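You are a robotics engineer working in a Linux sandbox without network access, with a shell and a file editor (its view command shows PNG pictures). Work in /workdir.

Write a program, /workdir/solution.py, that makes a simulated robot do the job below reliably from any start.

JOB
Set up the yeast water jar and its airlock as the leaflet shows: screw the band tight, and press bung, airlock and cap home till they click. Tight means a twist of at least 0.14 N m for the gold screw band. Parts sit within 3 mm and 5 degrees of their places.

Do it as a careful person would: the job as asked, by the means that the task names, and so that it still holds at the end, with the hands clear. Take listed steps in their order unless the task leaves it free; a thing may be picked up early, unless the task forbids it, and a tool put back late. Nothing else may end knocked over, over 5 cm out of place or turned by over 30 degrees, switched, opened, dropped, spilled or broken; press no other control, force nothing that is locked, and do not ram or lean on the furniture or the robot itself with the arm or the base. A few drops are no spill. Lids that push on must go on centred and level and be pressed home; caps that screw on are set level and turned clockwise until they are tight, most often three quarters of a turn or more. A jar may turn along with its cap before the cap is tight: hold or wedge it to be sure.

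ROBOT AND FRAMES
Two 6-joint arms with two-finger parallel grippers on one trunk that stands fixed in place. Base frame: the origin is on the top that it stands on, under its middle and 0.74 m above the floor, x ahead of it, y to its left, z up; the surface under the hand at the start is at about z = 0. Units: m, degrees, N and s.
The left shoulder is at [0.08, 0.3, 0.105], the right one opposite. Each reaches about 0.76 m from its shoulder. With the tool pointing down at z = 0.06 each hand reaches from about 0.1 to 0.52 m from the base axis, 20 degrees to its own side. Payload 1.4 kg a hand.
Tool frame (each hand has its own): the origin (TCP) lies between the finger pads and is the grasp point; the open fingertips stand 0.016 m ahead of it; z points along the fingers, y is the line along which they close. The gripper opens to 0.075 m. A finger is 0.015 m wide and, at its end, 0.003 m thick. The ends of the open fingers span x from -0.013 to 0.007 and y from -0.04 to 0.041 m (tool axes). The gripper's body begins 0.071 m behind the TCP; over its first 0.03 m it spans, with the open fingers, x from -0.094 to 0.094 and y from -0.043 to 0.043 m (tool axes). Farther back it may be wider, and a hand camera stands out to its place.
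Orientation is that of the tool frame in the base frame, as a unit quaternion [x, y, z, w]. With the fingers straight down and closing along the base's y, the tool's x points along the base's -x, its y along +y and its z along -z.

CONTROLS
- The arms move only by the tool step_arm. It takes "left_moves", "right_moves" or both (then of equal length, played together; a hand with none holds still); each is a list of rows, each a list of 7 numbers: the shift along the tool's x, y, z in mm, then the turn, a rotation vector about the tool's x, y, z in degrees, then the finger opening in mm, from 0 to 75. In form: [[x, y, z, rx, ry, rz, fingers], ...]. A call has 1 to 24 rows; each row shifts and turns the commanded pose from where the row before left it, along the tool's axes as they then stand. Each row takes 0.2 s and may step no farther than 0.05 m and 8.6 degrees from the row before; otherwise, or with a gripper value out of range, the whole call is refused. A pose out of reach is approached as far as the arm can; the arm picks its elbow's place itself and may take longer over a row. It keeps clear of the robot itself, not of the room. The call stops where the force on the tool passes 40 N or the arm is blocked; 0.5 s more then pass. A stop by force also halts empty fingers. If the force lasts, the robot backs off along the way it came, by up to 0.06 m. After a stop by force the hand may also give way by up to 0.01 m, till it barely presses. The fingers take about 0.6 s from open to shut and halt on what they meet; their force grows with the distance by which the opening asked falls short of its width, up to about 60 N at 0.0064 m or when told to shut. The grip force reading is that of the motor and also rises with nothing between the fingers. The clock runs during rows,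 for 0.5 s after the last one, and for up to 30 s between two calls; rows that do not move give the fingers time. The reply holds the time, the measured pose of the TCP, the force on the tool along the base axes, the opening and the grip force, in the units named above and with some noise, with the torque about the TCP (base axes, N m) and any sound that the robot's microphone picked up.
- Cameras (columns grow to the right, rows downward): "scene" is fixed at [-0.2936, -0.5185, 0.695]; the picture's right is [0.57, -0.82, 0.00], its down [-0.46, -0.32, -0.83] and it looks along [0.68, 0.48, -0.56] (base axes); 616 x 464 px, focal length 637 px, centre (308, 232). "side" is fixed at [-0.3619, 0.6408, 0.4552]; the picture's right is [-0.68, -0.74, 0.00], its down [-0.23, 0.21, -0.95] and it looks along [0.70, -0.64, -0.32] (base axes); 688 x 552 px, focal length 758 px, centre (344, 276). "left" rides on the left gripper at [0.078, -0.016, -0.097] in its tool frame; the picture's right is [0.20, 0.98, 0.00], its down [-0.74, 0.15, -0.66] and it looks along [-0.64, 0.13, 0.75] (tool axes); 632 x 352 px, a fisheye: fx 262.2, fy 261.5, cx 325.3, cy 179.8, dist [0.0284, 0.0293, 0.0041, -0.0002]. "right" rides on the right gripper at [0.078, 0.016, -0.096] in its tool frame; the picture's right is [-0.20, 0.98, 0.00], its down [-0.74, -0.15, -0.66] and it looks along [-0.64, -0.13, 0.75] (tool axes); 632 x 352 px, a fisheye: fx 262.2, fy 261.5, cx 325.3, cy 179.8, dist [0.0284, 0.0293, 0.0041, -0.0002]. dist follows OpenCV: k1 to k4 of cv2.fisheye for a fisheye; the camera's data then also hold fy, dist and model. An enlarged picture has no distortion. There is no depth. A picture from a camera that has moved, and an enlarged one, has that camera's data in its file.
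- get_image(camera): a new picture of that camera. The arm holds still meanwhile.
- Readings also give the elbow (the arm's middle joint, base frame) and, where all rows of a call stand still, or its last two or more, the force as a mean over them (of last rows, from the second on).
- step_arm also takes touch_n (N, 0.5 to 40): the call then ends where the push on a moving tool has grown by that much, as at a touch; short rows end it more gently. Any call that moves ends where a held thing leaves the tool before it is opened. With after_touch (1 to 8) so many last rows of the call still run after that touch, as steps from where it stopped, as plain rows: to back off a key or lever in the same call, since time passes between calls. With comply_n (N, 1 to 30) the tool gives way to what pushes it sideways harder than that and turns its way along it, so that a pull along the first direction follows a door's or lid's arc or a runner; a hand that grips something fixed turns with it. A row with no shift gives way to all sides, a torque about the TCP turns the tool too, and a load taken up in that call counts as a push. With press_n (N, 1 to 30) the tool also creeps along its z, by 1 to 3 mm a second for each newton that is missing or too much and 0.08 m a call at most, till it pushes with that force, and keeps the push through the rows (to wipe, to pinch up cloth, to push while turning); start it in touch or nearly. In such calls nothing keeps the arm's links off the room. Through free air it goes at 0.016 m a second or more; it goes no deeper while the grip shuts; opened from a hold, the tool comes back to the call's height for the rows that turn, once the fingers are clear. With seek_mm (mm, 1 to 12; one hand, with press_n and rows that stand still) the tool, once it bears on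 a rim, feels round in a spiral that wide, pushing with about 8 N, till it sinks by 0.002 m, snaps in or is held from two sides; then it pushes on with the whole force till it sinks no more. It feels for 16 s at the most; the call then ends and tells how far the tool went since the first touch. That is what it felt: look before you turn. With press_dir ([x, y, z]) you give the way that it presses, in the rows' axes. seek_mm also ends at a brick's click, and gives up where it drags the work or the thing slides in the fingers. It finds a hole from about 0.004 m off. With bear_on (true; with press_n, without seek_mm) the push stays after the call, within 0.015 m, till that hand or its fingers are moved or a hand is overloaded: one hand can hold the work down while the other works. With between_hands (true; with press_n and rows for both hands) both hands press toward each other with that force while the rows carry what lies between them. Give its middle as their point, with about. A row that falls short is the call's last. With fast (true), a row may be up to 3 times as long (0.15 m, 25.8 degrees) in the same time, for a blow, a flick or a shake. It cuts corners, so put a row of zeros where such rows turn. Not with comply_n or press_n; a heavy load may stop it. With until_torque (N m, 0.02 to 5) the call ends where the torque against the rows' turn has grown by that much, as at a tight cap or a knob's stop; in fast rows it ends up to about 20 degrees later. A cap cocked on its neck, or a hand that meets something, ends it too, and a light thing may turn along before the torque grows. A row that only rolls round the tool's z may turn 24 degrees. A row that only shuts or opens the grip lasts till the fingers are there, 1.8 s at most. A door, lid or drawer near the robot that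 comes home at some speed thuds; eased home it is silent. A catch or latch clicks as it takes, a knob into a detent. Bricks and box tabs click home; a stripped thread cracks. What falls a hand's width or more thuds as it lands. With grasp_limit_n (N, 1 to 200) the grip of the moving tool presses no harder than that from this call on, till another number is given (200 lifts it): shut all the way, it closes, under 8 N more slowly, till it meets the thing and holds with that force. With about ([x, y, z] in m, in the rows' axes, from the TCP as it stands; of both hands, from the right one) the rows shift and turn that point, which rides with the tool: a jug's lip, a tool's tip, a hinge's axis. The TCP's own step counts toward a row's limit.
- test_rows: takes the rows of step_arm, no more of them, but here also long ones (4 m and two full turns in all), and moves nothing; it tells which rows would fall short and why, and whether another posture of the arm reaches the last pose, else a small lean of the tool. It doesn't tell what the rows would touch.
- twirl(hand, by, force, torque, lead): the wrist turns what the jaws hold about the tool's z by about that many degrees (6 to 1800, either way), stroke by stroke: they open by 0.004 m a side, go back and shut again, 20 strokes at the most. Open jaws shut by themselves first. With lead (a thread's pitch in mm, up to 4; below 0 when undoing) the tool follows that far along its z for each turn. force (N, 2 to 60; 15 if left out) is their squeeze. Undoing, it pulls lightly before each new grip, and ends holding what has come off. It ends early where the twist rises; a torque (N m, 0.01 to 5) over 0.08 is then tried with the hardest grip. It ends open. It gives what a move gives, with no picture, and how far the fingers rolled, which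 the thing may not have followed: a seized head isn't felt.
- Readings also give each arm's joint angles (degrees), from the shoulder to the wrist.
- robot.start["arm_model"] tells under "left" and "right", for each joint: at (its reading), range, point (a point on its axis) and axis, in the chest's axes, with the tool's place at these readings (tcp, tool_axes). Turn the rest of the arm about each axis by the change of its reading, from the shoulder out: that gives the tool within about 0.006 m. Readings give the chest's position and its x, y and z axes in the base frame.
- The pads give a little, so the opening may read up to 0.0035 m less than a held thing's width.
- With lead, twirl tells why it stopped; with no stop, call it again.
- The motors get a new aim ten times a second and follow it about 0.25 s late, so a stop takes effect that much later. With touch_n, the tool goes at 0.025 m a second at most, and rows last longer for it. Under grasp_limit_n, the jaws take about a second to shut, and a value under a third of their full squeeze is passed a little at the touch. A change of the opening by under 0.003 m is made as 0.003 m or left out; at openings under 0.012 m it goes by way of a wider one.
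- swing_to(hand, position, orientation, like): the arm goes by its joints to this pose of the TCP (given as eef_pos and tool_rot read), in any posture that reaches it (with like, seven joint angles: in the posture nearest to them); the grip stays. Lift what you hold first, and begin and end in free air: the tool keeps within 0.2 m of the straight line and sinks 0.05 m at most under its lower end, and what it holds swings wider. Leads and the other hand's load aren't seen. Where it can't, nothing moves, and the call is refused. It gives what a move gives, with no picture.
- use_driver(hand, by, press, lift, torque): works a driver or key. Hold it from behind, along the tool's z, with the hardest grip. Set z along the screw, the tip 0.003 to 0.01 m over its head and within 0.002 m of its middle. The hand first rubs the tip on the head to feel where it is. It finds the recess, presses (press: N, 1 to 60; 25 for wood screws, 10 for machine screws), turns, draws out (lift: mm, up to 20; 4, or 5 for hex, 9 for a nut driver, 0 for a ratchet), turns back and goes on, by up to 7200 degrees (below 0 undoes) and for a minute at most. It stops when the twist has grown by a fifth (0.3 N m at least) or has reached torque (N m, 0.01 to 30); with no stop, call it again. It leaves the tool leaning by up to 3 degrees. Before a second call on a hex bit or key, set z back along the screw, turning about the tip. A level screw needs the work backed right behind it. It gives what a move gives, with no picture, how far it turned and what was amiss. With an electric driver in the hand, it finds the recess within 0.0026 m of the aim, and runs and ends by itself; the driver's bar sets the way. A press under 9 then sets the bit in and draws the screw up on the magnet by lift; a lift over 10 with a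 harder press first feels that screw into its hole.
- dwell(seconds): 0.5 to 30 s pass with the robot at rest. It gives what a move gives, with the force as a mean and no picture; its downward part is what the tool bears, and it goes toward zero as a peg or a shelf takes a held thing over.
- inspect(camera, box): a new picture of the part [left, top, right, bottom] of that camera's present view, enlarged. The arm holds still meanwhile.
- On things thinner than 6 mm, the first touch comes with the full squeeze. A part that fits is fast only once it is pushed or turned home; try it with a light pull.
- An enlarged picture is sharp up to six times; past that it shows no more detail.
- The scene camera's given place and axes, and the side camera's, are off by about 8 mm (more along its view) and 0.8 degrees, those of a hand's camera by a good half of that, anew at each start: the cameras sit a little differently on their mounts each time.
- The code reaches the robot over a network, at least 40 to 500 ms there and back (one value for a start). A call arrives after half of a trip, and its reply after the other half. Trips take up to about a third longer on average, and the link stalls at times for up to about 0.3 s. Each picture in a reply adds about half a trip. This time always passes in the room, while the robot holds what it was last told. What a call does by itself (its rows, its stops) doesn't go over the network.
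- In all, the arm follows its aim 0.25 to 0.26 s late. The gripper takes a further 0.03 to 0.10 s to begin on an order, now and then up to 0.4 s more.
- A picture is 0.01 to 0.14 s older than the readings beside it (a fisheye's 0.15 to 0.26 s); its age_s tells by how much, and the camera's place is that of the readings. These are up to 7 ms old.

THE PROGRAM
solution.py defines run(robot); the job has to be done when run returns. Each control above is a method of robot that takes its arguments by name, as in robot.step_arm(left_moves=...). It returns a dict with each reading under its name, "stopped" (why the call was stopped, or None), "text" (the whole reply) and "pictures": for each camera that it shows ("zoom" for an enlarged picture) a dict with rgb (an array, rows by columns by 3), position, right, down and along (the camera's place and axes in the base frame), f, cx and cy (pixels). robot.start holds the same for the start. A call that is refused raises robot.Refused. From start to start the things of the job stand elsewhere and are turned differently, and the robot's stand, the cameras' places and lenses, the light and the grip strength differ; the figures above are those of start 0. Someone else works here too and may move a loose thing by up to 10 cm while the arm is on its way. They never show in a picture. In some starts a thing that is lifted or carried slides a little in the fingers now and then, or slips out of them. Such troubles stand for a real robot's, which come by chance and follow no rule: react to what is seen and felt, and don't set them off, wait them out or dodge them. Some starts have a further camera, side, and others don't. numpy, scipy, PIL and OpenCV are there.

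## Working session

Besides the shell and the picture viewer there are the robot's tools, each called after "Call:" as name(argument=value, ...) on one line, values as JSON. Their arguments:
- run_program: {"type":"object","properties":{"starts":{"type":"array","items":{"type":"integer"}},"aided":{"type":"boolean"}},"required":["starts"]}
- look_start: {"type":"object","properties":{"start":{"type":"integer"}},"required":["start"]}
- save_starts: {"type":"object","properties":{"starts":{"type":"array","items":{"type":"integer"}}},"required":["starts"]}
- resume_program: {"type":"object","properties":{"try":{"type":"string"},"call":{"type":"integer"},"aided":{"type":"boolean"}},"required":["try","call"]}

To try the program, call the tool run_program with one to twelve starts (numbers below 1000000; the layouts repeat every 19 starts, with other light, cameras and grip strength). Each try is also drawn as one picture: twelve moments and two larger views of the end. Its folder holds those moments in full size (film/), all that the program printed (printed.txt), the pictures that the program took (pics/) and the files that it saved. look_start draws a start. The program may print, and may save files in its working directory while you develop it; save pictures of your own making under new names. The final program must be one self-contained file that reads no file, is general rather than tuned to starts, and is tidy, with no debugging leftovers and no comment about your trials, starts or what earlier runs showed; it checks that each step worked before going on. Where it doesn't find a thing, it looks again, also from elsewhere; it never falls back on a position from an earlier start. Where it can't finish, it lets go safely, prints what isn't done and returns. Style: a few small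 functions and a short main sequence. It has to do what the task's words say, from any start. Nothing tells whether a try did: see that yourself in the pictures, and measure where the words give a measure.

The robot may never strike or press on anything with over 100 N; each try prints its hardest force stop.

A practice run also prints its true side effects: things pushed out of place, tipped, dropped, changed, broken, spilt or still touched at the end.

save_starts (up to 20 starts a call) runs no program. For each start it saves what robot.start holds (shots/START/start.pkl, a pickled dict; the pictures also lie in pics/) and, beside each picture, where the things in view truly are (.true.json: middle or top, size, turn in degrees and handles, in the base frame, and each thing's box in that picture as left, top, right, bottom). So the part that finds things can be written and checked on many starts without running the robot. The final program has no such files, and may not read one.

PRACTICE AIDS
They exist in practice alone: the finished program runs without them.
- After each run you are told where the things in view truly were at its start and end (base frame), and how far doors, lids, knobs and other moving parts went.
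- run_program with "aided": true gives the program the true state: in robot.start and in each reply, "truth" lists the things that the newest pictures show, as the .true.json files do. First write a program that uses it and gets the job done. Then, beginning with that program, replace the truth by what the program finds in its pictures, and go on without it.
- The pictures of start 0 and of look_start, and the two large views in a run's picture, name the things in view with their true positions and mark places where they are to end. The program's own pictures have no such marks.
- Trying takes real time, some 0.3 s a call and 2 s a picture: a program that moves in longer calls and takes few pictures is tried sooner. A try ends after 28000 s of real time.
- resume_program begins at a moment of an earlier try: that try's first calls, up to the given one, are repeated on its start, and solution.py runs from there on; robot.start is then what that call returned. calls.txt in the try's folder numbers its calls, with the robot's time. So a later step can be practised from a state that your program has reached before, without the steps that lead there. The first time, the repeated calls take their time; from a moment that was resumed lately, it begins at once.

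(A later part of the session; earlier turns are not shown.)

```bash
cd /workdir; cat src/e_find.py src/f_pick.py
```

```text
# ---------------------------------------------------------------- finding things

def seen_colours(view, points, things=()):
    """The colours at these points (two hues and a shade, all as logarithms), and which of them the picture shows."""
    pixels, eye = view.project(points), view.pose[:3, 3]
    logs = np.log(view.sample(view.smooth, pixels) + 0.03)
    seen = view.covers(pixels) & (logs.max(-1) > np.log(0.11))
    rays = eye + unit(points[seen] - eye)[:, None] * np.arange(0.06, 0.17, 0.004)[:, None]
    seen[seen] = hand_distance(apply(view.arm.eye() @ inv(view.pose), rays), view.gap).min(1) > 3 * MM
    for thing in things:
        rays = points[seen, None] + unit(eye - points[seen])[:, None] * np.arange(-0.02, 0.16, 0.008)[:, None]
        seen[seen] = thing.distance(rays).min(1) > 0
    return np.c_[logs[:, [0, 2]] - logs[:, 1:2], 0.25 * logs.mean(1)], seen


def wood_colour(views):
    middle = grid(np.arange(0.24, 0.46, 0.01), np.arange(-0.2, 0.35, 0.01), [BOARD_TOP])
    return np.median(np.vstack([colours[seen] for colours, seen in (seen_colours(view, middle) for view in views)]), 0)


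def colour_spots(cell, views, thing):
    """Places where the views show a patch of the thing's colour and size, with their scores, best first."""
    step, size, colour = 4 * MM, 2 * min(thing.radius, 0.05), np.array(COLOURS[thing.name])
    xs, ys = np.arange(0.07, 0.6, step), np.arange(-0.55, 0.65, step)
    points = grid(xs, ys, [BOARD_TOP + min(0.7 * thing.height, 1.3 * thing.radius)])
    votes, weights = np.zeros(len(points)), np.full(len(points), 2.0)
    for view in views:
        colours, seen = seen_colours(view, points, cell.standing(cell.board))
        weight = seen / norm(points - view.pose[:3, 3], axis=1) ** 2
        votes += weight * np.exp(-(norm(colours - view.arm.wood - colour, axis=1) / (0.05 + 0.25 * norm(colour))) ** 2)
        weights += weight
    near, wide = (cv2.GaussianBlur((votes / weights).reshape(len(xs), -1), (0, 0), size / step * k).ravel() for k in (0.3, 0.9))
    score, spots = near - wide, []
    if cell.board.pose is not None:
        far, side, _ = apply(inv(cell.board.pose), points).T
        score[(far > 0.18) | (np.abs(side) > 0.46)] = 0
    while len(spots) < 4 and score.max() > max([0.01, *[0.5 * best for _, best in spots]]):
        spots.append((points[score.argmax()] * [1, 1, 0], score.max()))
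        score[norm((points - spots[-1][0])[:, :2], axis=1) < size + 0.01] = 0
    return spots


def overview(cell, arm):
    """Pictures of the whole board from one arm."""
    views = []
    for place in [(0.15, 0.18, -10, 25, 30), (0.18, 0.19, 10, -40, 25), (0.15, 0.18, -45, -35, 25), (0.3, 0.18, -65, -40, 35)]:
        with suppress(Trouble):
            cell.travel(arm, posture(arm, *place))
            views.append(arm.look())
    arm.wood = wood_colour(views) if arm.wood is None else arm.wood
    return views


def find_board(cell, views):
    poses = pose(p=grid([0.29, 0.35, 0.41], np.arange(-0.12, 0.25, 0.06), [0]))
    shifts = grid(*[np.arange(-32, 33, 4)] * 2, [0]) * MM
    return locate(views, cell.board, poses, shifts, 2, spread([20, 20, 1], [0.2, 0.2, 3]), cell.standing(), tries=2)


def resting(cell, thing, spot, tilt, yaws):
    """The thing's poses with its middle over the spot, on the board or beside it."""
    low = np.min(np.cos(tilt) * (thing.profile[:, 1] - thing.middle[2]) - np.sin(tilt) * thing.profile[:, 0])
    floor = BOARD_TOP * (cell.board.distance(spot + UP * BOARD_TOP / 2) < 0)
    return pose(turn(2, np.array(yaws) * DEG) @ turn(1, tilt), spot + (floor - low) * UP) @ pose(p=-thing.middle)


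def resting_poses(cell, thing, spot):
    """The ways in which the thing may stand, lie or lean: their poses, how freely they vary and how likely they are."""
    if thing.core:
        return [(resting(cell, thing, spot, 0, range(0, 90, 6)), spread([6, 6, 2], [1, 1, 6]), 1)]
    lying = np.concatenate([resting(cell, thing, spot, tilt * DEG, range(0, 360, 12)) for tilt in ((90, 45) if thing.clear else (90,))])
    return [(resting(cell, thing, spot, 0, [0]), spread([6, 6, 2], 2), 1), (lying, spread(3, 8), 0.95),
            (resting(cell, thing, spot, np.pi, [0]), spread([6, 6, 2], 2), 0.8)]


def close_view(cell, point, size):
    """An enlarged picture of the point, from the nearest arm that can see it."""
    for arm in sorted(cell.arms, key=lambda arm: norm(arm.base[:3, 3] - point)):
        if not arm.held:
            with suppress(Trouble):
                if not cell.other(arm).held:
                    cell.park(cell.other(arm))
                q, eyes = cell.viewpoints(arm, point, (0.22, 0.4), (35, 75))
                rays = point + unit(eyes - point)[:, None] * np.arange(0.02, 0.25, 0.01)[:, None]
                hidden = sum(thing.distance(rays).min(1) < size / 4 for thing in cell.standing(cell.board))
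                cell.travel_to_any(arm, q[np.argsort(hidden + 4 * norm(eyes - point, axis=1) + 0.1 * effort(q - arm.q))])
                return arm.look(point, size)
    raise Trouble('no camera can get a close view')


def field(thing):
    return np.hypot(thing.height, 2 * thing.radius) + 45 * MM


def find(cell, views, thing):
    """Takes a close look at the spots of the thing's colour and keeps the best fit of its outline."""
    thing.pose, fits = None, [(0, 0, None)]
    for spot, score in colour_spots(cell, views, thing):
        view = close_view(cell, spot + UP * (BOARD_TOP + min(thing.height / 2, 2 * thing.radius)), field(thing) + 15 * MM)
        reach, blur = (12 * MM + thing.height / 6, 5)
        shifts = grid(*[np.arange(-reach, reach, reach / 14)] * 2, [0])
        shares = []
        for poses, freedom, odds in resting_poses(cell, thing, spot):
            share = locate([view], thing, poses, shifts, blur, freedom, cell.standing(cell.board), tries=min(len(poses), 5))
            fits.append((odds * share + score / 2, share, thing.pose))
            shares.append(share)
        note('spot', thing.name, spot[:2] / MM, score, np.array(shares))
        thing.pose = max(fits, key=lambda entry: entry[0])[2]
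        SHOW([view], [thing], cell)
        thing.pose = None
        if max(fits, key=lambda entry: entry[0])[1] > 1.5 * thing.least:
            break
    _, share, T = max(fits, key=lambda entry: entry[0])
    thing.pose = T if share > thing.least else None


def sight_stand(view, stand, rough):
    """Where this view has the stand, in the camera's frame; rough says that its place is known only roughly."""
    known = stand.pose
    poses = [shifted(known @ pose(turn(2, yaw * DEG)), depth * MM * view.pose[:3, 2])
             for yaw in (np.arange(-45, 45, 6) if rough else (-3, 0, 3)) for depth in (-24, -12, 0, 12, 24)]
    shifts = sideways(view, stand.centre(), *((0.04, 0.004) if rough else (0.024, 0.002)))
    share = locate([view], stand, poses, shifts, 4, spread(20, 5), tries=5)
    found, stand.pose = stand.pose, known
    return inv(view.pose) @ found if share > 0.66 else None


def adjust_arms(cell, sights):
    """Finds the arms' errors and the stand's place that explain the sights best. Returns the worst misfit."""
    stand = cell.stand.pose

    def misfits(x):
        placed, out = stand @ twist(np.array([*x[48:50], 0, 0, 0, x[50]])), []
        for arm, errors in zip(cell.arms, x[:48].reshape(2, -1) * ERROR_SPREAD):
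            if any(view.arm is arm for view, _ in sights):
                q, slack, seen = map(np.array, zip(*[(view.q, view.slack, T) for view, T in sights if view.arm is arm]))
                off = inv(placed) @ arm.frames(q, errors, slack)[6] @ arm.eye(errors) @ seen
                out.append(untwist(squared(off) @ pose(p=0.04 * UP)) - np.r_[0.04 * UP, 0, 0, 0])
        return np.r_[(np.vstack(out) / spread(0.4, 0.12)).ravel(), x[:48]]

    solved = least_squares(misfits, np.r_[np.concatenate([arm.errors / ERROR_SPREAD for arm in cell.arms]), 0, 0, 0])
    for arm, errors in zip(cell.arms, solved.x[:48].reshape(2, -1) * ERROR_SPREAD):
        arm.errors = errors
    cell.stand.pose = stand @ twist(np.array([*solved.x[48:50], 0, 0, 0, solved.x[50]]))
    return np.abs(solved.fun[:-48]).max()


def squared(T):
    """The pose turned about its own z by the quarter turns that bring it nearest to no turn."""
    angle = heading(T[..., :3, 0])
    return T @ pose(turn(2, wrap(angle, np.pi / 2) - angle))


def calibrate(cell, arm, sights, count=7):
    """Views the stand from postures that differ as much as they can."""
    tried, known = [], 0
    while known < count:
        if len(tried) > known + 2 + min(known, 3):
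            raise Trouble('the stand is not where it seemed to be')
        q, _ = cell.viewpoints(arm, cell.stand.centre(), (0.22, 0.35), (30, 80))
        novelty = np.min([norm((q - old) * [2, 2, 2, 1, 1.5, 0.7], axis=1) for old in tried], 0) if len(tried) > 1 else 0
        cell.travel_to_any(arm, q[np.argsort(0.15 * effort(q - arm.q) - novelty + random.uniform(0, 0.02, len(q)))])
        tried.append(arm.q)
        view = arm.look(cell.stand.centre(), 0.28 if known < 2 else 0.21)
        seen = sight_stand(view, cell.stand, not known)
        misfit = None
        if seen is not None:
            misfit = adjust_arms(cell, [*sights, (view, seen)])
            if misfit < 6:
                sights.append((view, seen))
                known += 1
            else:
                adjust_arms(cell, sights)
        note('sight', arm.side, misfit)


def rise(cell):
    for arm in cell.arms:
        T = arm.tool()
        arm.go(arm.joints(pose(T[:3, :3] @ turn(1, -12 * DEG), [*T[:2, 3], 0.19])), 0.6)
        cell.park(arm)
        arm.synchronise()


def find_stand(cell):
    """Calibrates both arms on the stand. Returns their pictures of the board."""
    for attempt in range(4):
        with suppress(Trouble):
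            cell.stand.pose, views, sights = None, [], []
            for arm in cell.arms:
                views += overview(cell, arm)
                spots = [spot for spot, _ in colour_spots(cell, views, cell.stand)] if not sights else None
                if spots:
                    cell.stand.pose = pose(p=spots[attempt // 2 % len(spots)] + BOARD_TOP * UP)
                if cell.stand.pose is None:
                    raise Trouble('no stand in sight')
                calibrate(cell, arm, sights)
                cell.park(arm)
            for view in views:
                view.pose = view.arm.frames(view.q, slack=view.slack)[6] @ view.arm.eye()
            return views
    raise Trouble('the stand cannot be found')


def survey(cell):
    views = find_stand(cell)
    note('board', find_board(cell, views), cell.board.pose[:3, 3] / MM)
    for thing in cell.loose():
        find(cell, views, thing)
    cell.surveyed = True


def note(*a):
    print(*[np.round(x, 2) if isinstance(x, (float, np.ndarray)) else x for x in a])


# ---------------------------------------------------------------- picking up

APPROACHES = [(8, 0, 1), (4, 0, 2), (3, 2, 3.5), (3, -2, 3.5)]      # room beside the part, offset from it (mm), risk


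class Step:
    """How a part is held and put on its base. Heights (mm) are those of its foot on the base: where it enters,
    where it is let go and where it sits. The pad point (x, z) grips its axis at one of the grip heights."""

    def __init__(self, part, base, heights, grip_heights, width, pad, tilts, squeeze, push=0, screwed=False):
        self.part, self.base, self.squeeze, self.push, self.screwed = part, base, squeeze, push, screwed
        self.entry, self.release, self.seat = np.array(heights) * MM
        self.grip_heights, self.width = np.array(grip_heights) * MM, width * MM
        self.pad, self.tilts = np.array([pad[0], 0, pad[1]]) * MM, np.array(tilts) * DEG
        self.back = pose(p=-UP * (45 * MM + part.height - self.grip_heights[0]))
        self.spins = np.arange(0, 360, 90 if part.core else 6) * DEG

    def grip(self, tilt, height):
        R = aimed(0, tilt)
        return inv(pose(R, height * UP - R @ self.pad))

    def over_base(self, height, spin=0.0):
        return self.base.pose @ pose(turn(2, spin), height * UP)


def make_steps(cell):
    low, steep = np.arange(5, 41, 5), np.r_[-90:-29:5, 30:91:5]
    return [Step(cell.jar, cell.stand, (40, 12.5, 12.5), [80], 57.6, (0, 5), np.arange(25, 81, 5), 40),
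            Step(cell.strainer, cell.jar, (126, 109.5, 102.6), [21], 46.5, (3, 15), low, 15),
            Step(cell.disc, cell.strainer, (29, 22.8, 22.8), [13.5], 27, (3, 15), low, 25),
            Step(cell.band, cell.disc, (8.7, -2.5, -8.6), [8], 57, (3, 15), low, 25, screwed=True),
            Step(cell.bung, cell.disc, (20, 8, 8), [16.5], 28, (3, 15), low, 8, push=22),
            Step(cell.airlock, cell.bung, (23, 4, 4), [52, 65, 38], 38, (0, 8), steep, 15, push=24),
            Step(cell.float, cell.airlock, (75, 53, 26), [31], 24, (3, 11), np.r_[low[:5], steep], 15),
            Step(cell.cap, cell.airlock, (75, 65, 65), [5.5], 45, (3, 15), low, 15, push=22)]


def strain(q):
    """How awkward a posture is; infinite out of reach."""
    cost = (8 * DEG / room(q)) ** 2 + (q[..., 4] / (45 * DEG)) ** 2 + (q[..., 5] / (110 * DEG)) ** 2 + (35 * DEG / q[..., 2]) ** 4
    return np.where(room(q) > 1.5 * DEG, cost, np.inf)


def hold_costs(cell, arm, step, tools, gap, push=0):
    """What speaks against each of these tool poses for taking or leaving the part."""
    q = arm.joints(np.stack([tools, tools @ step.back, shifted(tools, 40 * MM * UP)]))
    pushing = q[0] + arm.yielding(q[0], -push * UP, (0, 0, 0))
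    cost = strain(np.concatenate([q, [pushing]])).mean(0) + (arm.overreach(q[0], pushing) / 0.12) ** 2
    able = np.isfinite(cost)
    for ignore, wanted in [((step.part,), 1 * MM), ((step.part, cell.board), 6 * MM)] if able.any() else ():
        free = cell.clearance(arm, q[:2, able], gap, ignore, parked(cell.other(arm))).min(0)
        cost[able] += np.where(free > 0.3 * MM, wanted / free, np.inf)
    return cost


def plan_grasp(cell, step, start, goals, push, tilts):
    """The arm, opening, grip and spin that suit best for taking the part from the start to one of the goals."""
    best = (np.inf, None)
    for rank, height in enumerate(step.grip_heights):
        for arm in cell.arms if best[0] > 9 + rank else ():
            for tilt in tilts:
                grip = step.grip(tilt, height)
                there = hold_costs(cell, arm, step, goals @ inv(grip), step.width + 8 * MM, push)
                cost = there.min() + ((abs(tilt) - 25 * DEG) / (50 * DEG)) ** 2 + rank / 2 + step.screwed * 20 / (1 + np.isfinite(there).sum())
                for margin, aside, risk in APPROACHES:
                    if cost + risk < best[0]:
                        opening, off_centre = step.width + 2 * margin * MM, shifted(grip, [0, aside * MM, 0])
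                        here = hold_costs(cell, arm, step, start @ pose(turn(2, step.spins)) @ inv(off_centre), opening)
                        if cost + risk + here.min() < best[0]:
                            best = (cost + risk + here.min(), (arm, opening, off_centre, step.spins[here.argmin()]), tilt / DEG, height / MM, aside)
    note('plan', step.part.name, best[0], *([best[1][0].side, best[1][1] / MM, *best[2:]] if best[1] else []))
    return best[:2]


def plan_fitting(cell, step, start):
    return plan_grasp(cell, step, start, step.over_base(step.release, step.spins), step.push, step.tilts)


def take(cell, step, arm, opening, grip, spin):
    """Closes the fingers on the part, after a close look at it."""
    part = step.part
    grasp = lambda: part.pose @ pose(turn(2, spin)) @ inv(grip)
    cell.park(cell.other(arm))
    arm.jaws(75 * MM)
    cell.travel(arm, arm.joints(grasp() @ step.back))
    view, expected = arm.look(part.centre(), field(part)), part.pose
    share = locate([view], part, [expected], sideways(view, part.centre(), 12 * MM, 0.8 * MM), 3, spread(5, 3), cell.standing())
    note('pregrasp', share, untwist(inv(expected) @ part.pose) / spread(1, 1), arm.q / DEG)
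    SHOW([view], [part], cell)
    if share < part.least:
        raise Trouble(f'the {part.name} is not where it was')
    arm.opening = opening
    arm.go(arm.joints(grasp() @ step.back))
    arm.go(arm.joints(shifted(grasp(), 2 * MM * UP)), 0.25)
    arm.settle(grasp(), np.eye(4), 0.9 * MM)
    arm.jaws(0, step.squeeze)
    arm.relax()
    note('gripped', arm.gap / MM, untwist(inv(grasp()) @ arm.tool()) / spread(1, 1))
    if not -7 * MM < arm.gap - step.width < 1.5 * MM:
        raise Trouble(f'the {part.name} is not between the fingers')
    arm.held, arm.grip = part, inv(arm.tool()) @ part.pose @ pose(turn(2, spin))
    arm.grip[1, 3] -= apply(arm.grip, UP * apply(inv(grip), step.pad)[2])[1]        # the jaws centre it


def lift(arm):
    arm.go(arm.joints(shifted(arm.tool(), 40 * MM * UP)), 0.3)


def carry(cell, arm, step, goals, height, push=0):
    """Brings the held part this high over the best of the goals, and returns that."""
    costs = hold_costs(cell, arm, step, goals @ inv(arm.grip), arm.gap, push)
    if not np.isfinite(costs.min()):
        raise Trouble(f'the {step.part.name} cannot be set there as it is held')
    goal = goals[costs.argmin()]
    cell.travel(arm, arm.joints(shifted(goal, (height + 10 * MM) * UP) @ inv(arm.grip)))
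    arm.go(arm.joints(shifted(goal, height * UP) @ inv(arm.grip)), 0.3)
    return goal


def let_go(cell, arm, step):
    arm.play(arm.glide(arm.aim, arm.q, 0.3))
    step.part.pose, step.part.squash[1], arm.held = arm.tool() @ arm.grip, 1, None
    arm.jaws(step.width + 16 * MM)
    arm.go(arm.joints(arm.tool() @ step.back), 0.3)


def free_places(cell, step):
    """Poses in which to put the part down, the roomiest and handiest first."""
    part = step.part
    spots = apply(cell.board.pose, grid(np.arange(-0.12, 0.1, 0.02), np.arange(-0.36, 0.37, 0.02), [BOARD_TOP])) * [1, 1, 0]
    space = np.min([thing.distance(spots + 0.02 * UP) for thing in cell.standing(cell.board, part)], 0)
    cost = np.where(space > part.height / 2 + 15 * MM, 0.01 / np.clip(space, 1e-3, 0.1), np.inf) + norm(spots - [0.3, 0, 0], axis=1)
    for _ in range(6):
        spot = spots[cost.argmin()]
        if np.isfinite(cost.min()):
            tilt, yaws = (np.pi / 2, range(0, 360, 45)) if part is cell.airlock else (0, [0])
            yield from resting(cell, part, spot, tilt, yaws)
        cost[norm(spots - spot, axis=1) < 0.07] = np.inf


def put_down(cell, arm, step, place):
    goal = carry(cell, arm, step, place @ pose(turn(2, step.spins)), 20 * MM)
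    for height in (6 * MM, 0, -3 * MM):
        arm.settle(shifted(goal, height * UP), arm.grip, 2 * MM, tries=3)
    let_go(cell, arm, step)
    step.part.pose = goal


def plan_relay(cell, step, limit):
    """A grasp and a place for the part from which it is easier to fit, if both cost less than the limit."""
    for place in free_places(cell, step):
        if plan_fitting(cell, step, place)[0] < min(limit, 10):
            cost, plan = plan_grasp(cell, step, step.part.pose, place @ pose(turn(2, step.spins)), 0, step.tilts)
            if cost < limit:
                return plan, place
    return None, None


def pick(cell, step):
    """Lifts the part, by way of a better place if it lies awkwardly. Returns the arm that has it."""
    cost, plan = plan_fitting(cell, step, step.part.pose)
    detour, place = plan_relay(cell, step, cost - 3) if cost > 13 else (None, None)
    if detour:
        take(cell, step, *detour)
        lift(detour[0])
        put_down(cell, detour[0], step, place)
        cost, plan = plan_fitting(cell, step, step.part.pose)
    if not plan:
        raise Trouble(f'no hand can take the {step.part.name} as it lies')
    take(cell, step, *plan)
    lift(plan[0])
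    return plan[0]
```

```bash
cd /workdir; cat src/g_place.py; cat dev/rec.py; cat dev/fake.py; cat dev/t5.py; cat dev/tr.py; cat dev/o3.py; ls dev
```

```text
# ---------------------------------------------------------------- putting on

PITCH, TWIST_STEP = 4 * MM, 4 * DEG
TIGHT = 0.25        # N m above the running twist; 0.14 is asked


def watch(cell, arm, step):
    """Brings the other arm's camera to where it sees the joint from the side."""
    watcher, point = cell.other(arm), step.over_base(step.entry)[:3, 3]
    q, eyes = cell.viewpoints(watcher, point, (0.17, 0.3), (8, 35), 60000)
    own = heading((arm.tool() @ arm.eye())[:3, 3] - point)
    cost = 3 * np.abs(np.cos(heading(eyes - point) - own)) + norm(eyes - point, axis=1) / 0.15 + 0.3 * strain(q)
    cell.travel_to_any(watcher, q[np.argsort(cost)])


def gauge(cell, arm, step):
    """Both cameras' views of the joint, each set right by the things that stand there."""
    below, above = min(step.entry, 75 * MM), min(step.part.height, 60 * MM)
    point, size = step.over_base(step.entry + (above - below) / 2)[:3, 3], 0.13 if below > 30 * MM else 0.1
    stack, hidden, views = cell.stack[-3:], [*cell.stack, step.part], []
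    for looker in (arm, cell.other(arm)):
        view = looker.look(point, size)
        shifts = sideways(view, point, 7 * MM, 0.4 * MM)
        shift = shifts[sum(edge_votes(view, thing, shifts, 2, hidden, cell.hands())[0] for thing in stack).argmax()]
        view.pose = shifted(view.pose, -shift)
        share = fit([view], stack, {view: spread(1.5, 0.3)}, hidden, cell.hands(), (6, 4, 3, 2))
        note(' gauge', looker.side, -shift / MM, share)
        views.append(view)
    return views, stack


def measure(cell, arm, step, rough):
    """Finds where the held part is over its base; rough allows for its having slid in the fingers."""
    part, tool = step.part, arm.tool()
    part.pose, part.squash[1] = tool @ arm.grip, min(1, (arm.gap + 1.5 * MM) / step.width)
    views, stack = gauge(cell, arm, step)
    tool = views[0].pose @ inv(arm.eye())
    pivot = tool @ pose(p=step.pad)
    poses = [pivot @ pose(turn(1, angle * DEG)) @ inv(pivot) @ (tool @ arm.grip if rough else part.pose) for angle in (range(-12, 13, 3) if rough else [0])]
    reach = np.arange(-6, 6.1, 0.5) if rough else np.arange(-1.5, 1.6, 0.5)
    shifts = grid(reach, np.arange(-1.5, 1.6, 0.5), reach) * MM @ tool[:3, :3].T
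    locate(views, part, poses, shifts, 2, spread(3, 3), cell.stack, cell.hands(), 3)
    free = {part: spread(3, 3), **{view: spread(1, 0.2) for view in views}, **{thing: spread(0.2, 0.2) for thing in stack}}
    share = fit(views, [part, *stack], free, cell.stack, cell.hands(), (3, 2, 2))
    note(' measure', share, untwist(inv(arm.tool() @ arm.grip) @ part.pose) / spread(1, 1), 'on base', untwist(inv(step.base.pose) @ part.pose) / spread(1, 1))
    SHOW(views, [part, *stack], cell)
    arm.grip = inv(arm.tool()) @ part.pose


def aligned(arm, step, height):
    """The held part's pose on its base's axis at this height, with its spin changed as little as may be."""
    spin = heading((inv(step.base.pose) @ arm.tool() @ arm.grip)[:3, 0])
    return step.over_base(height, spin - wrap(spin, np.pi / 2) if step.part.core else spin)


def foot_height(arm, step):
    return (inv(step.base.pose) @ arm.tool() @ arm.grip)[2, 3]


def centre(cell, arm, step, height, joints):
    """Nudges these joints and measures by turns until the part needs no more."""
    for count in range(4):
        if arm.settle(aligned(arm, step, height), arm.grip, 0.4 * MM, joints) and count:
            break
        measure(cell, arm, step, False)


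def hover(cell, arm, step):
    """Holds the part just over its base, so that a dip of the shoulder alone takes it in."""
    carry(cell, arm, step, step.over_base(step.release, step.spins), step.entry - step.release + 15 * MM, step.push)
    watch(cell, arm, step)
    measure(cell, arm, step, True)
    for height in (9 * MM, 4 * MM):
        arm.settle(aligned(arm, step, step.entry + height), arm.grip, height / 3)
    centre(cell, arm, step, step.entry, np.arange(6) != 1)


def dip(arm, step):
    swing = arm.correction(aligned(arm, step, step.entry - 5 * MM), arm.grip)[0][1]
    start = arm.q + arm.load(arm.q)
    arm.play(start + (arm.trail[1, 1] + np.linspace(0, swing, 6))[:, None] * (np.arange(6) == 1))
    note('dip', (inv(step.base.pose) @ arm.tool() @ arm.grip)[:3, 3] / MM, step.entry / MM, arm.force)


def bearing(arm, step, goal, force):
    """The aim that takes the held part to the goal and pushes it down with this force."""
    q = arm.joints(goal @ inv(arm.grip))
    return q + arm.lead(q - arm.q) + arm.load(q) + arm.yielding(q, -force * UP, arm.grip[:3, 3])


def bear(arm, step, height, force):
    arm.play(arm.glide(arm.aim, bearing(arm, step, aligned(arm, step, height), force), 0.15))
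    now = inv(aligned(arm, step, 0)) @ arm.tool() @ arm.grip
    note('bear', force, height / MM, untwist(now) / spread(1, 1), arm.force, arm.gap / MM, arm.overreach(arm.q, arm.aim) / MM, arm.snapped)


def press(arm, step):
    """Pushes harder and harder until the part snaps in."""
    bear(arm, step, step.seat, 2)
    arm.jaws(0, 40)
    for force in np.arange(4, 40, 1.5):
        if arm.snapped or room(bearing(arm, step, aligned(arm, step, step.seat), force)) < 0:
            break
        bear(arm, step, step.seat, force)
    if not arm.snapped:
        raise Trouble(f'the {step.part.name} does not snap in')


def arc(cell, arm, step, way):
    """The held part's spins, in small turns one way round from here, as far as the arm can follow."""
    now = inv(step.base.pose) @ arm.tool() @ arm.grip
    spins = heading(now[:3, 0]) + way * TWIST_STEP * np.arange(50)
    q = arm.joints(step.over_base(now[2, 3], spins) @ inv(arm.grip))
    able = (room(q) > 4 * DEG) & (cell.clearance(arm, q, 75 * MM, cell.stack) > 5 * MM)
    return spins[:max(np.argmin([*able, False]), 2)]


def screw(cell, arm, step):
    """Turns the held part clockwise, stroke by stroke, until the twist stands well above the running twist."""
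    twists, start = [], foot_height(arm, step)
    height = lambda: max(start - len(twists) * TWIST_STEP * PITCH / (2 * np.pi), step.seat)
    cell.park(cell.other(arm))
    while len(twists) < 300:
        for spin in arc(cell, arm, step, -1)[1:]:
            arm.play([bearing(arm, step, step.over_base(height(), spin), 3)])
            twists.append(arm.torque[2])
            if len(twists) > 10 and twists[-1] > np.median(twists) + TIGHT:
                note('twists', len(twists), (np.array(twists) * 100).astype(int), foot_height(arm, step) / MM)
                return
        arm.relax()
        arm.jaws(75 * MM)
        back = step.over_base(height(), arc(cell, arm, step, 1))
        note('stroke', len(twists), len(back), foot_height(arm, step) / MM, height() / MM)
        q = arm.joints(back @ inv(arm.grip))
        arm.play(q + arm.lead(3 * np.gradient(q, axis=0)))
        arm.settle(back[-1], arm.grip, 0.9 * MM)
        arm.jaws(0, step.squeeze)
    raise Trouble(f'the {step.part.name} does not get tight')


def check(cell, arm, step):
    """Where the part sits, against where it should."""
    part = step.part
    seat = part.pose = step.over_base(step.seat, heading((inv(step.base.pose) @ part.pose)[:3, 0]))
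    views, stack = gauge(cell, arm, step)
    locate(views, part, [seat], grid(*[np.arange(-3, 3.1, 0.75)] * 2, np.arange(-3, 14, 0.5)) * MM, 2, spread(2, 2), cell.stack, cell.hands())
    free = {part: spread(2, 2), **{view: spread(1, 0.2) for view in views}, **{thing: spread(0.2, 0.2) for thing in stack}}
    share = fit(views, [part, *stack], free, cell.stack, cell.hands(), (3, 2, 2))
    note('check', part.name, share, untwist(inv(seat) @ part.pose) / spread(1, 1))
    SHOW(views, [part, *stack], cell)


def put_on(cell, arm, step):
    arm.snapped = False
    hover(cell, arm, step)
    dip(arm, step)
    bear(arm, step, step.release, 0)
    if step.part is cell.float:
        centre(cell, arm, step, step.release, 1)
    if step.push:
        press(arm, step)
    if step.screwed:
        screw(cell, arm, step)
    let_go(cell, arm, step)
    if step.screwed:
        watch(cell, arm, step)
    check(cell, arm, step)


def SHOW(*a):
    pass


"""development: records every picture"""
import pickle,main,numpy as np
np.set_printoptions(linewidth=200,suppress=True,precision=2)
REC=[];TAG=['']
_look=main.Arm.look
def look(self,*a):
    v=_look(self,*a)
    p=dict(rgb=v.rgb,f=v.f[0],fy=v.f[1],cx=v.centre[0],cy=v.centre[1])
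    if v.fisheye: p.update(model='fisheye',dist=np.array(v.fisheye[:4][::-1]))
    REC.append(dict(tag=TAG[0],side=self.side,pic=p,q=v.q,slack=v.slack,gap=v.gap,pose=v.pose.copy(),errors=self.errors.copy(),t=self.reply['time_s']));v.n=len(REC)-1
    return v
main.Arm.look=look
def dump(robot,cell,**k): pickle.dump(dict(start=robot.start,rec=REC,errors=[a.errors for a in cell.arms],poses={n:t.pose for n,t in cell.things.items()},**k),open('rec.pkl','wb'))
def load(d):
    D=pickle.load(open(d+'/rec.pkl','rb'))
    class R: start=D['start']
    cell=main.Cell(R)
    for a,e in zip(cell.arms,D['errors']): a.errors=e
    for n,T in D['poses'].items(): cell.things[n].pose=T
    V=[]
    for r in D['rec']:
        a=cell.arms[r['side']=='right'];a.q,a.slack,a.gap=r['q'],r['slack'],r['gap']
        v=main.View(r['pic'],a.tool()@a.eye(),a);v.tag=r['tag'];v.r=r;V.append(v)
    return cell,V,D
def draw(v,things,others=(),hands=(),scale=1,spacing=6):
    import cv2
    im=cv2.resize(v.rgb,None,fx=scale,fy=scale,interpolation=cv2.INTER_CUBIC).copy()
    for t in things:
        P,_=main.visible_outline(v,t,[*things,*others],hands,spacing)
        for p in (v.project(main.apply(t.pose,P))*scale).astype(int): im[p[1],p[0]]=(0,255,255)
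    return im
import os
SHOWN=[0]
def SHOW(views,things,cell):
    from mont import mont
    mont([draw(v,[t for t in things if t.pose is not None],cell.stack,cell.hands()) for v in views],'show%02d.jpg'%SHOWN[0],cols=len(views),w=632,h=632);print('  -> show%02d'%SHOWN[0]);SHOWN[0]+=1
main.SHOW=SHOW
class Counting:
    """counts the calls, for checkpoints"""
    def __init__(s,r): s.r=r;s.start=r.start;s.n=0;s.Refused=r.Refused;s.last=r.start
    def __getattr__(s,k):
        def f(**a):
            s.n+=1;o=getattr(s.r,k)(**a)
            if 'left_eef_pos' in o: s.last=o
            return o
        return f
def checkpoint(cell,name,**k):
    rb=cell.arms[0].robot;cell.arms[0].relax()
    keep=[(a.robot,a.reply) for a in cell.arms]
    for a in cell.arms: a.robot=None;a.reply={'time_s':a.reply['time_s']}
    os.makedirs('/workdir/cp',exist_ok=True)
    pickle.dump((cell.__dict__,k,rb.n),open('/workdir/cp/%s_%.2f.pkl'%(os.getcwd().split('start')[-1],rb.last['time_s']),'wb'))
    for a,(r,p) in zip(cell.arms,keep): a.robot,a.reply=r,p
    print('CHECKPOINT',name,'call',rb.n,'t',rb.last['time_s'])
def restore(rb):
    import glob
    fs=glob.glob('/workdir/cp/%s_*.pkl'%os.getcwd().split('start')[-1].split('_')[0]);t=rb.start['time_s']
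    f=min(fs,key=lambda f:abs(float(f.split('_')[-1][:-4])-t));print('restore',f,t)
    d,k,rb.n=pickle.load(open(f,'rb'));cell=main.Cell.__new__(main.Cell);cell.__dict__.update(d)
    for a in cell.arms: a.robot=rb;a.read(rb.start)
    return cell,k
SENT=[]
_send=main.Arm.send
def send(self,aims,**k):
    q0,a0=self.q.copy(),self.aim.copy();r=_send(self,aims,**k)
    SENT.append(dict(side=self.side,q0=q0,a0=a0,aims=np.array(aims),q=self.q.copy(),load=self.load(self.q),held=self.held and self.held.name,by=[sys._getframe(i).f_code.co_name for i in (1,2,3)],stop=r,force=self.force,text=self.reply['text']))
    return r
import sys,atexit
main.Arm.send=send
def dump_sent(): pickle.dump(SENT,open('sent.pkl','wb'))
"""an ideal robot without pictures, to shake out plain bugs"""
import pickle,numpy as np,main
from main import *
class Fake:
    def __init__(s,n):
        s.start=pickle.load(open(f'/workdir/shots/{n%19}/start.pkl','rb'));s.r=dict(s.start);s.a={k:Arm(s,k) for k in ('left','right')};s.T={k:chain(a.q,a.base)[6] for k,a in s.a.items()};s.t=0
    def rep(s):
        for k,a in s.a.items():
            q=solve_joints(s.T[k],a.base);s.r[k+'_joint angles']=np.insert(q*a.mirror/DEG+[0,0,0,0,90,0],2,0);s.r[k+'_eef_pos']=s.T[k][:3,3]
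        return dict(s.r,stopped=None,text='',time_s=s.t)
    def step_arm(s,left_moves=(),right_moves=(),**k):
        for sd,m in (('left',left_moves),('right',right_moves)):
            for r in m:
                assert norm(r[:3])<=50 and norm(r[3:6])<=8.6,r
                s.T[sd]=s.T[sd]@twist(np.array(r[:6])*spread(1,1));s.t+=.2;s.r[sd+'_finger_gap']=r[6]/1e3
        s.t+=.7;return s.rep()
    def swing_to(s,**k): return s.rep()
from t4 import *
main.locate=lambda *a,**k:1
main.measure=main.check=main.press=main.centre=main.dip=lambda *a,**k:1
main.sideways=lambda *a:0
Arm.look=lambda *a:None
Arm.settle=lambda s,goal,frame,*a,**k:s.go(s.joints(goal@inv(frame)))
_j=Arm.jaws
W=[0]
def jaws(s,o,f=0): _j(s,o or W[0],f)
Arm.jaws=jaws
main.FRICTION*=0
def note(*a):
    if a[0]=='plan' and (a[1] in('airlock','cap') or a[2]>8): print(a[1][:3],'%.0f'%a[2],*([a[3][0]+'%d'%round(a[5]),'o%d h%d a%d'%(a[4],a[6],a[7])*(a[1]=='airlock')] if len(a)>3 else []),end='|')
main.note=note
def screw(cell,arm,step): cell.park(cell.other(arm));print('arc',4*(len(arc(cell,arm,step,1))+len(arc(cell,arm,step,-1))),end='|')
main.screw=screw
for n in map(int,sys.argv[1:]) if sys.argv[1:] else range(19):
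    cell=Cell(Fake(n));L=tr.layout(n);rise(cell);t=time.time();truth(cell,L,L);cell.surveyed=True;print(n,end=': ')
    for step in make_steps(cell):
        W[0]=step.width;step.part.weight=0;at='pick'
        try:
            arm=pick(cell,step);at='put';put_on(cell,arm,step)
        except Trouble as e:
            print('FAIL',step.part.name,at,e,end='| ')
            for a in cell.arms: a.held=None;a.go(parked(a))
        step.part.pose=step.over_base(step.seat);cell.stack.append(step.part)
    print(round(time.time()-t),int(cell.arms[0].robot.t),flush=True)
import json,glob,numpy as np
NAMES=dict(stand='blue jar stand',jar='yeast water jar',strainer='green-rimmed raisin strainer',disc='white lid disc',band='gold screw band',bung='rubber bung',airlock='clear airlock',float='yellow float',cap='blue vent cap',rest='airlock rest',board='airlock board')
def layout(s):
    th={}
    for f in glob.glob(f'/workdir/shots/{s%19}/pics/*.true.json'):
        for t in json.load(open(f))['things']: th[t['name']]=t
    return {k:th.get(n) for k,n in NAMES.items()}
import sys,glob;sys.path.insert(0,'/workdir/dev')
from main import *
from rec import *
import tr
def truth(cell,L):
    t=L['stand'];R0=turn(2,wrap(heading(cell.stand.pose[:3,0])-t['yaw']*DEG,np.pi/2));W=pose(R0,cell.stand.pose[:3,3]*[1,1,0]-R0@(np.array(t['centre'])*[1,1,0]));out={}
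    for n,t in L.items():
        th=cell.things[n];R=turn(2,t['yaw']*DEG+(np.pi/2 if n=='board' else 0))@turn(1,-t['tilt']*DEG)
        out[n]=W@pose(R,np.array(t['centre'])-R@th.middle)
    return out
def woods(cell,V):
    middle = grid(np.arange(0.24, 0.46, 0.01), np.arange(-0.2, 0.35, 0.01), [BOARD_TOP])
    for arm in cell.arms: arm.wood=np.median(np.vstack([hue[seen] for hue, seen in (seen_colours(v, middle) for v in V if v.arm is arm)]), 0)
if __name__=='__main__':
  C={}
  for d in sorted(glob.glob('/workdir/runs/02[45]_*')):
    cell,V,D=load(d);V=[v for v in V if v.tag=='over'];woods(cell,V);T=truth(cell,tr.layout(int(d.split('start')[1])))
    for n in T:
        if n=='board': continue
        th=cell.things[n];p=apply(T[n],th.middle)
        if n=='strainer': p=apply(T[n],np.array([[.02*np.cos(a),.02*np.sin(a),.028] for a in np.arange(8)*np.pi/4]))
        else: p=p+grid(*[[-1,0,1]]*2,[0])*min(th.radius*.5,.03)
        for v in V:
            h,s=seen_colours(v,p)
            if s.all() and norm(p[0]-v.pose[:3,3])<.42: C.setdefault(n,[]).append(np.median(h,0)-v.arm.wood)
    p=np.array([[.15,.0,0],[.15,-.1,0],[.12,.1,0],[.13,-.15,0]])
    for v in V:
        h,s=seen_colours(v,p)
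        if s.sum()>1: C.setdefault('table',[]).append(np.median(h[s],0)-v.arm.wood)
    
  print()
  for n,c in C.items(): print(n,len(c),np.median(c,0),np.percentile(c,[10,90],axis=0).T.ravel())
__pycache__
c1.py
c2.py
c3.py
c4.py
c5.py
c6.py
cal22.pkl
cal3.pkl
cal41.pkl
col1.py
dims.py
exp_work.py
f1.py
fake.py
g1.py
k1.py
kin0.py
kin1.py
main.py
mont.py
o1.py
o2.py
o3.py
o4.py
o5.py
plot.py
rec.py
refine.py
s1.py
s2.py
shapes0.py
t1.py
t2.py
t3.py
t4.py
t5.py
t6.py
tr.py
v1.py
v2.py
v3.py
v4.py
v5.py
v6.py
vis0.py
```

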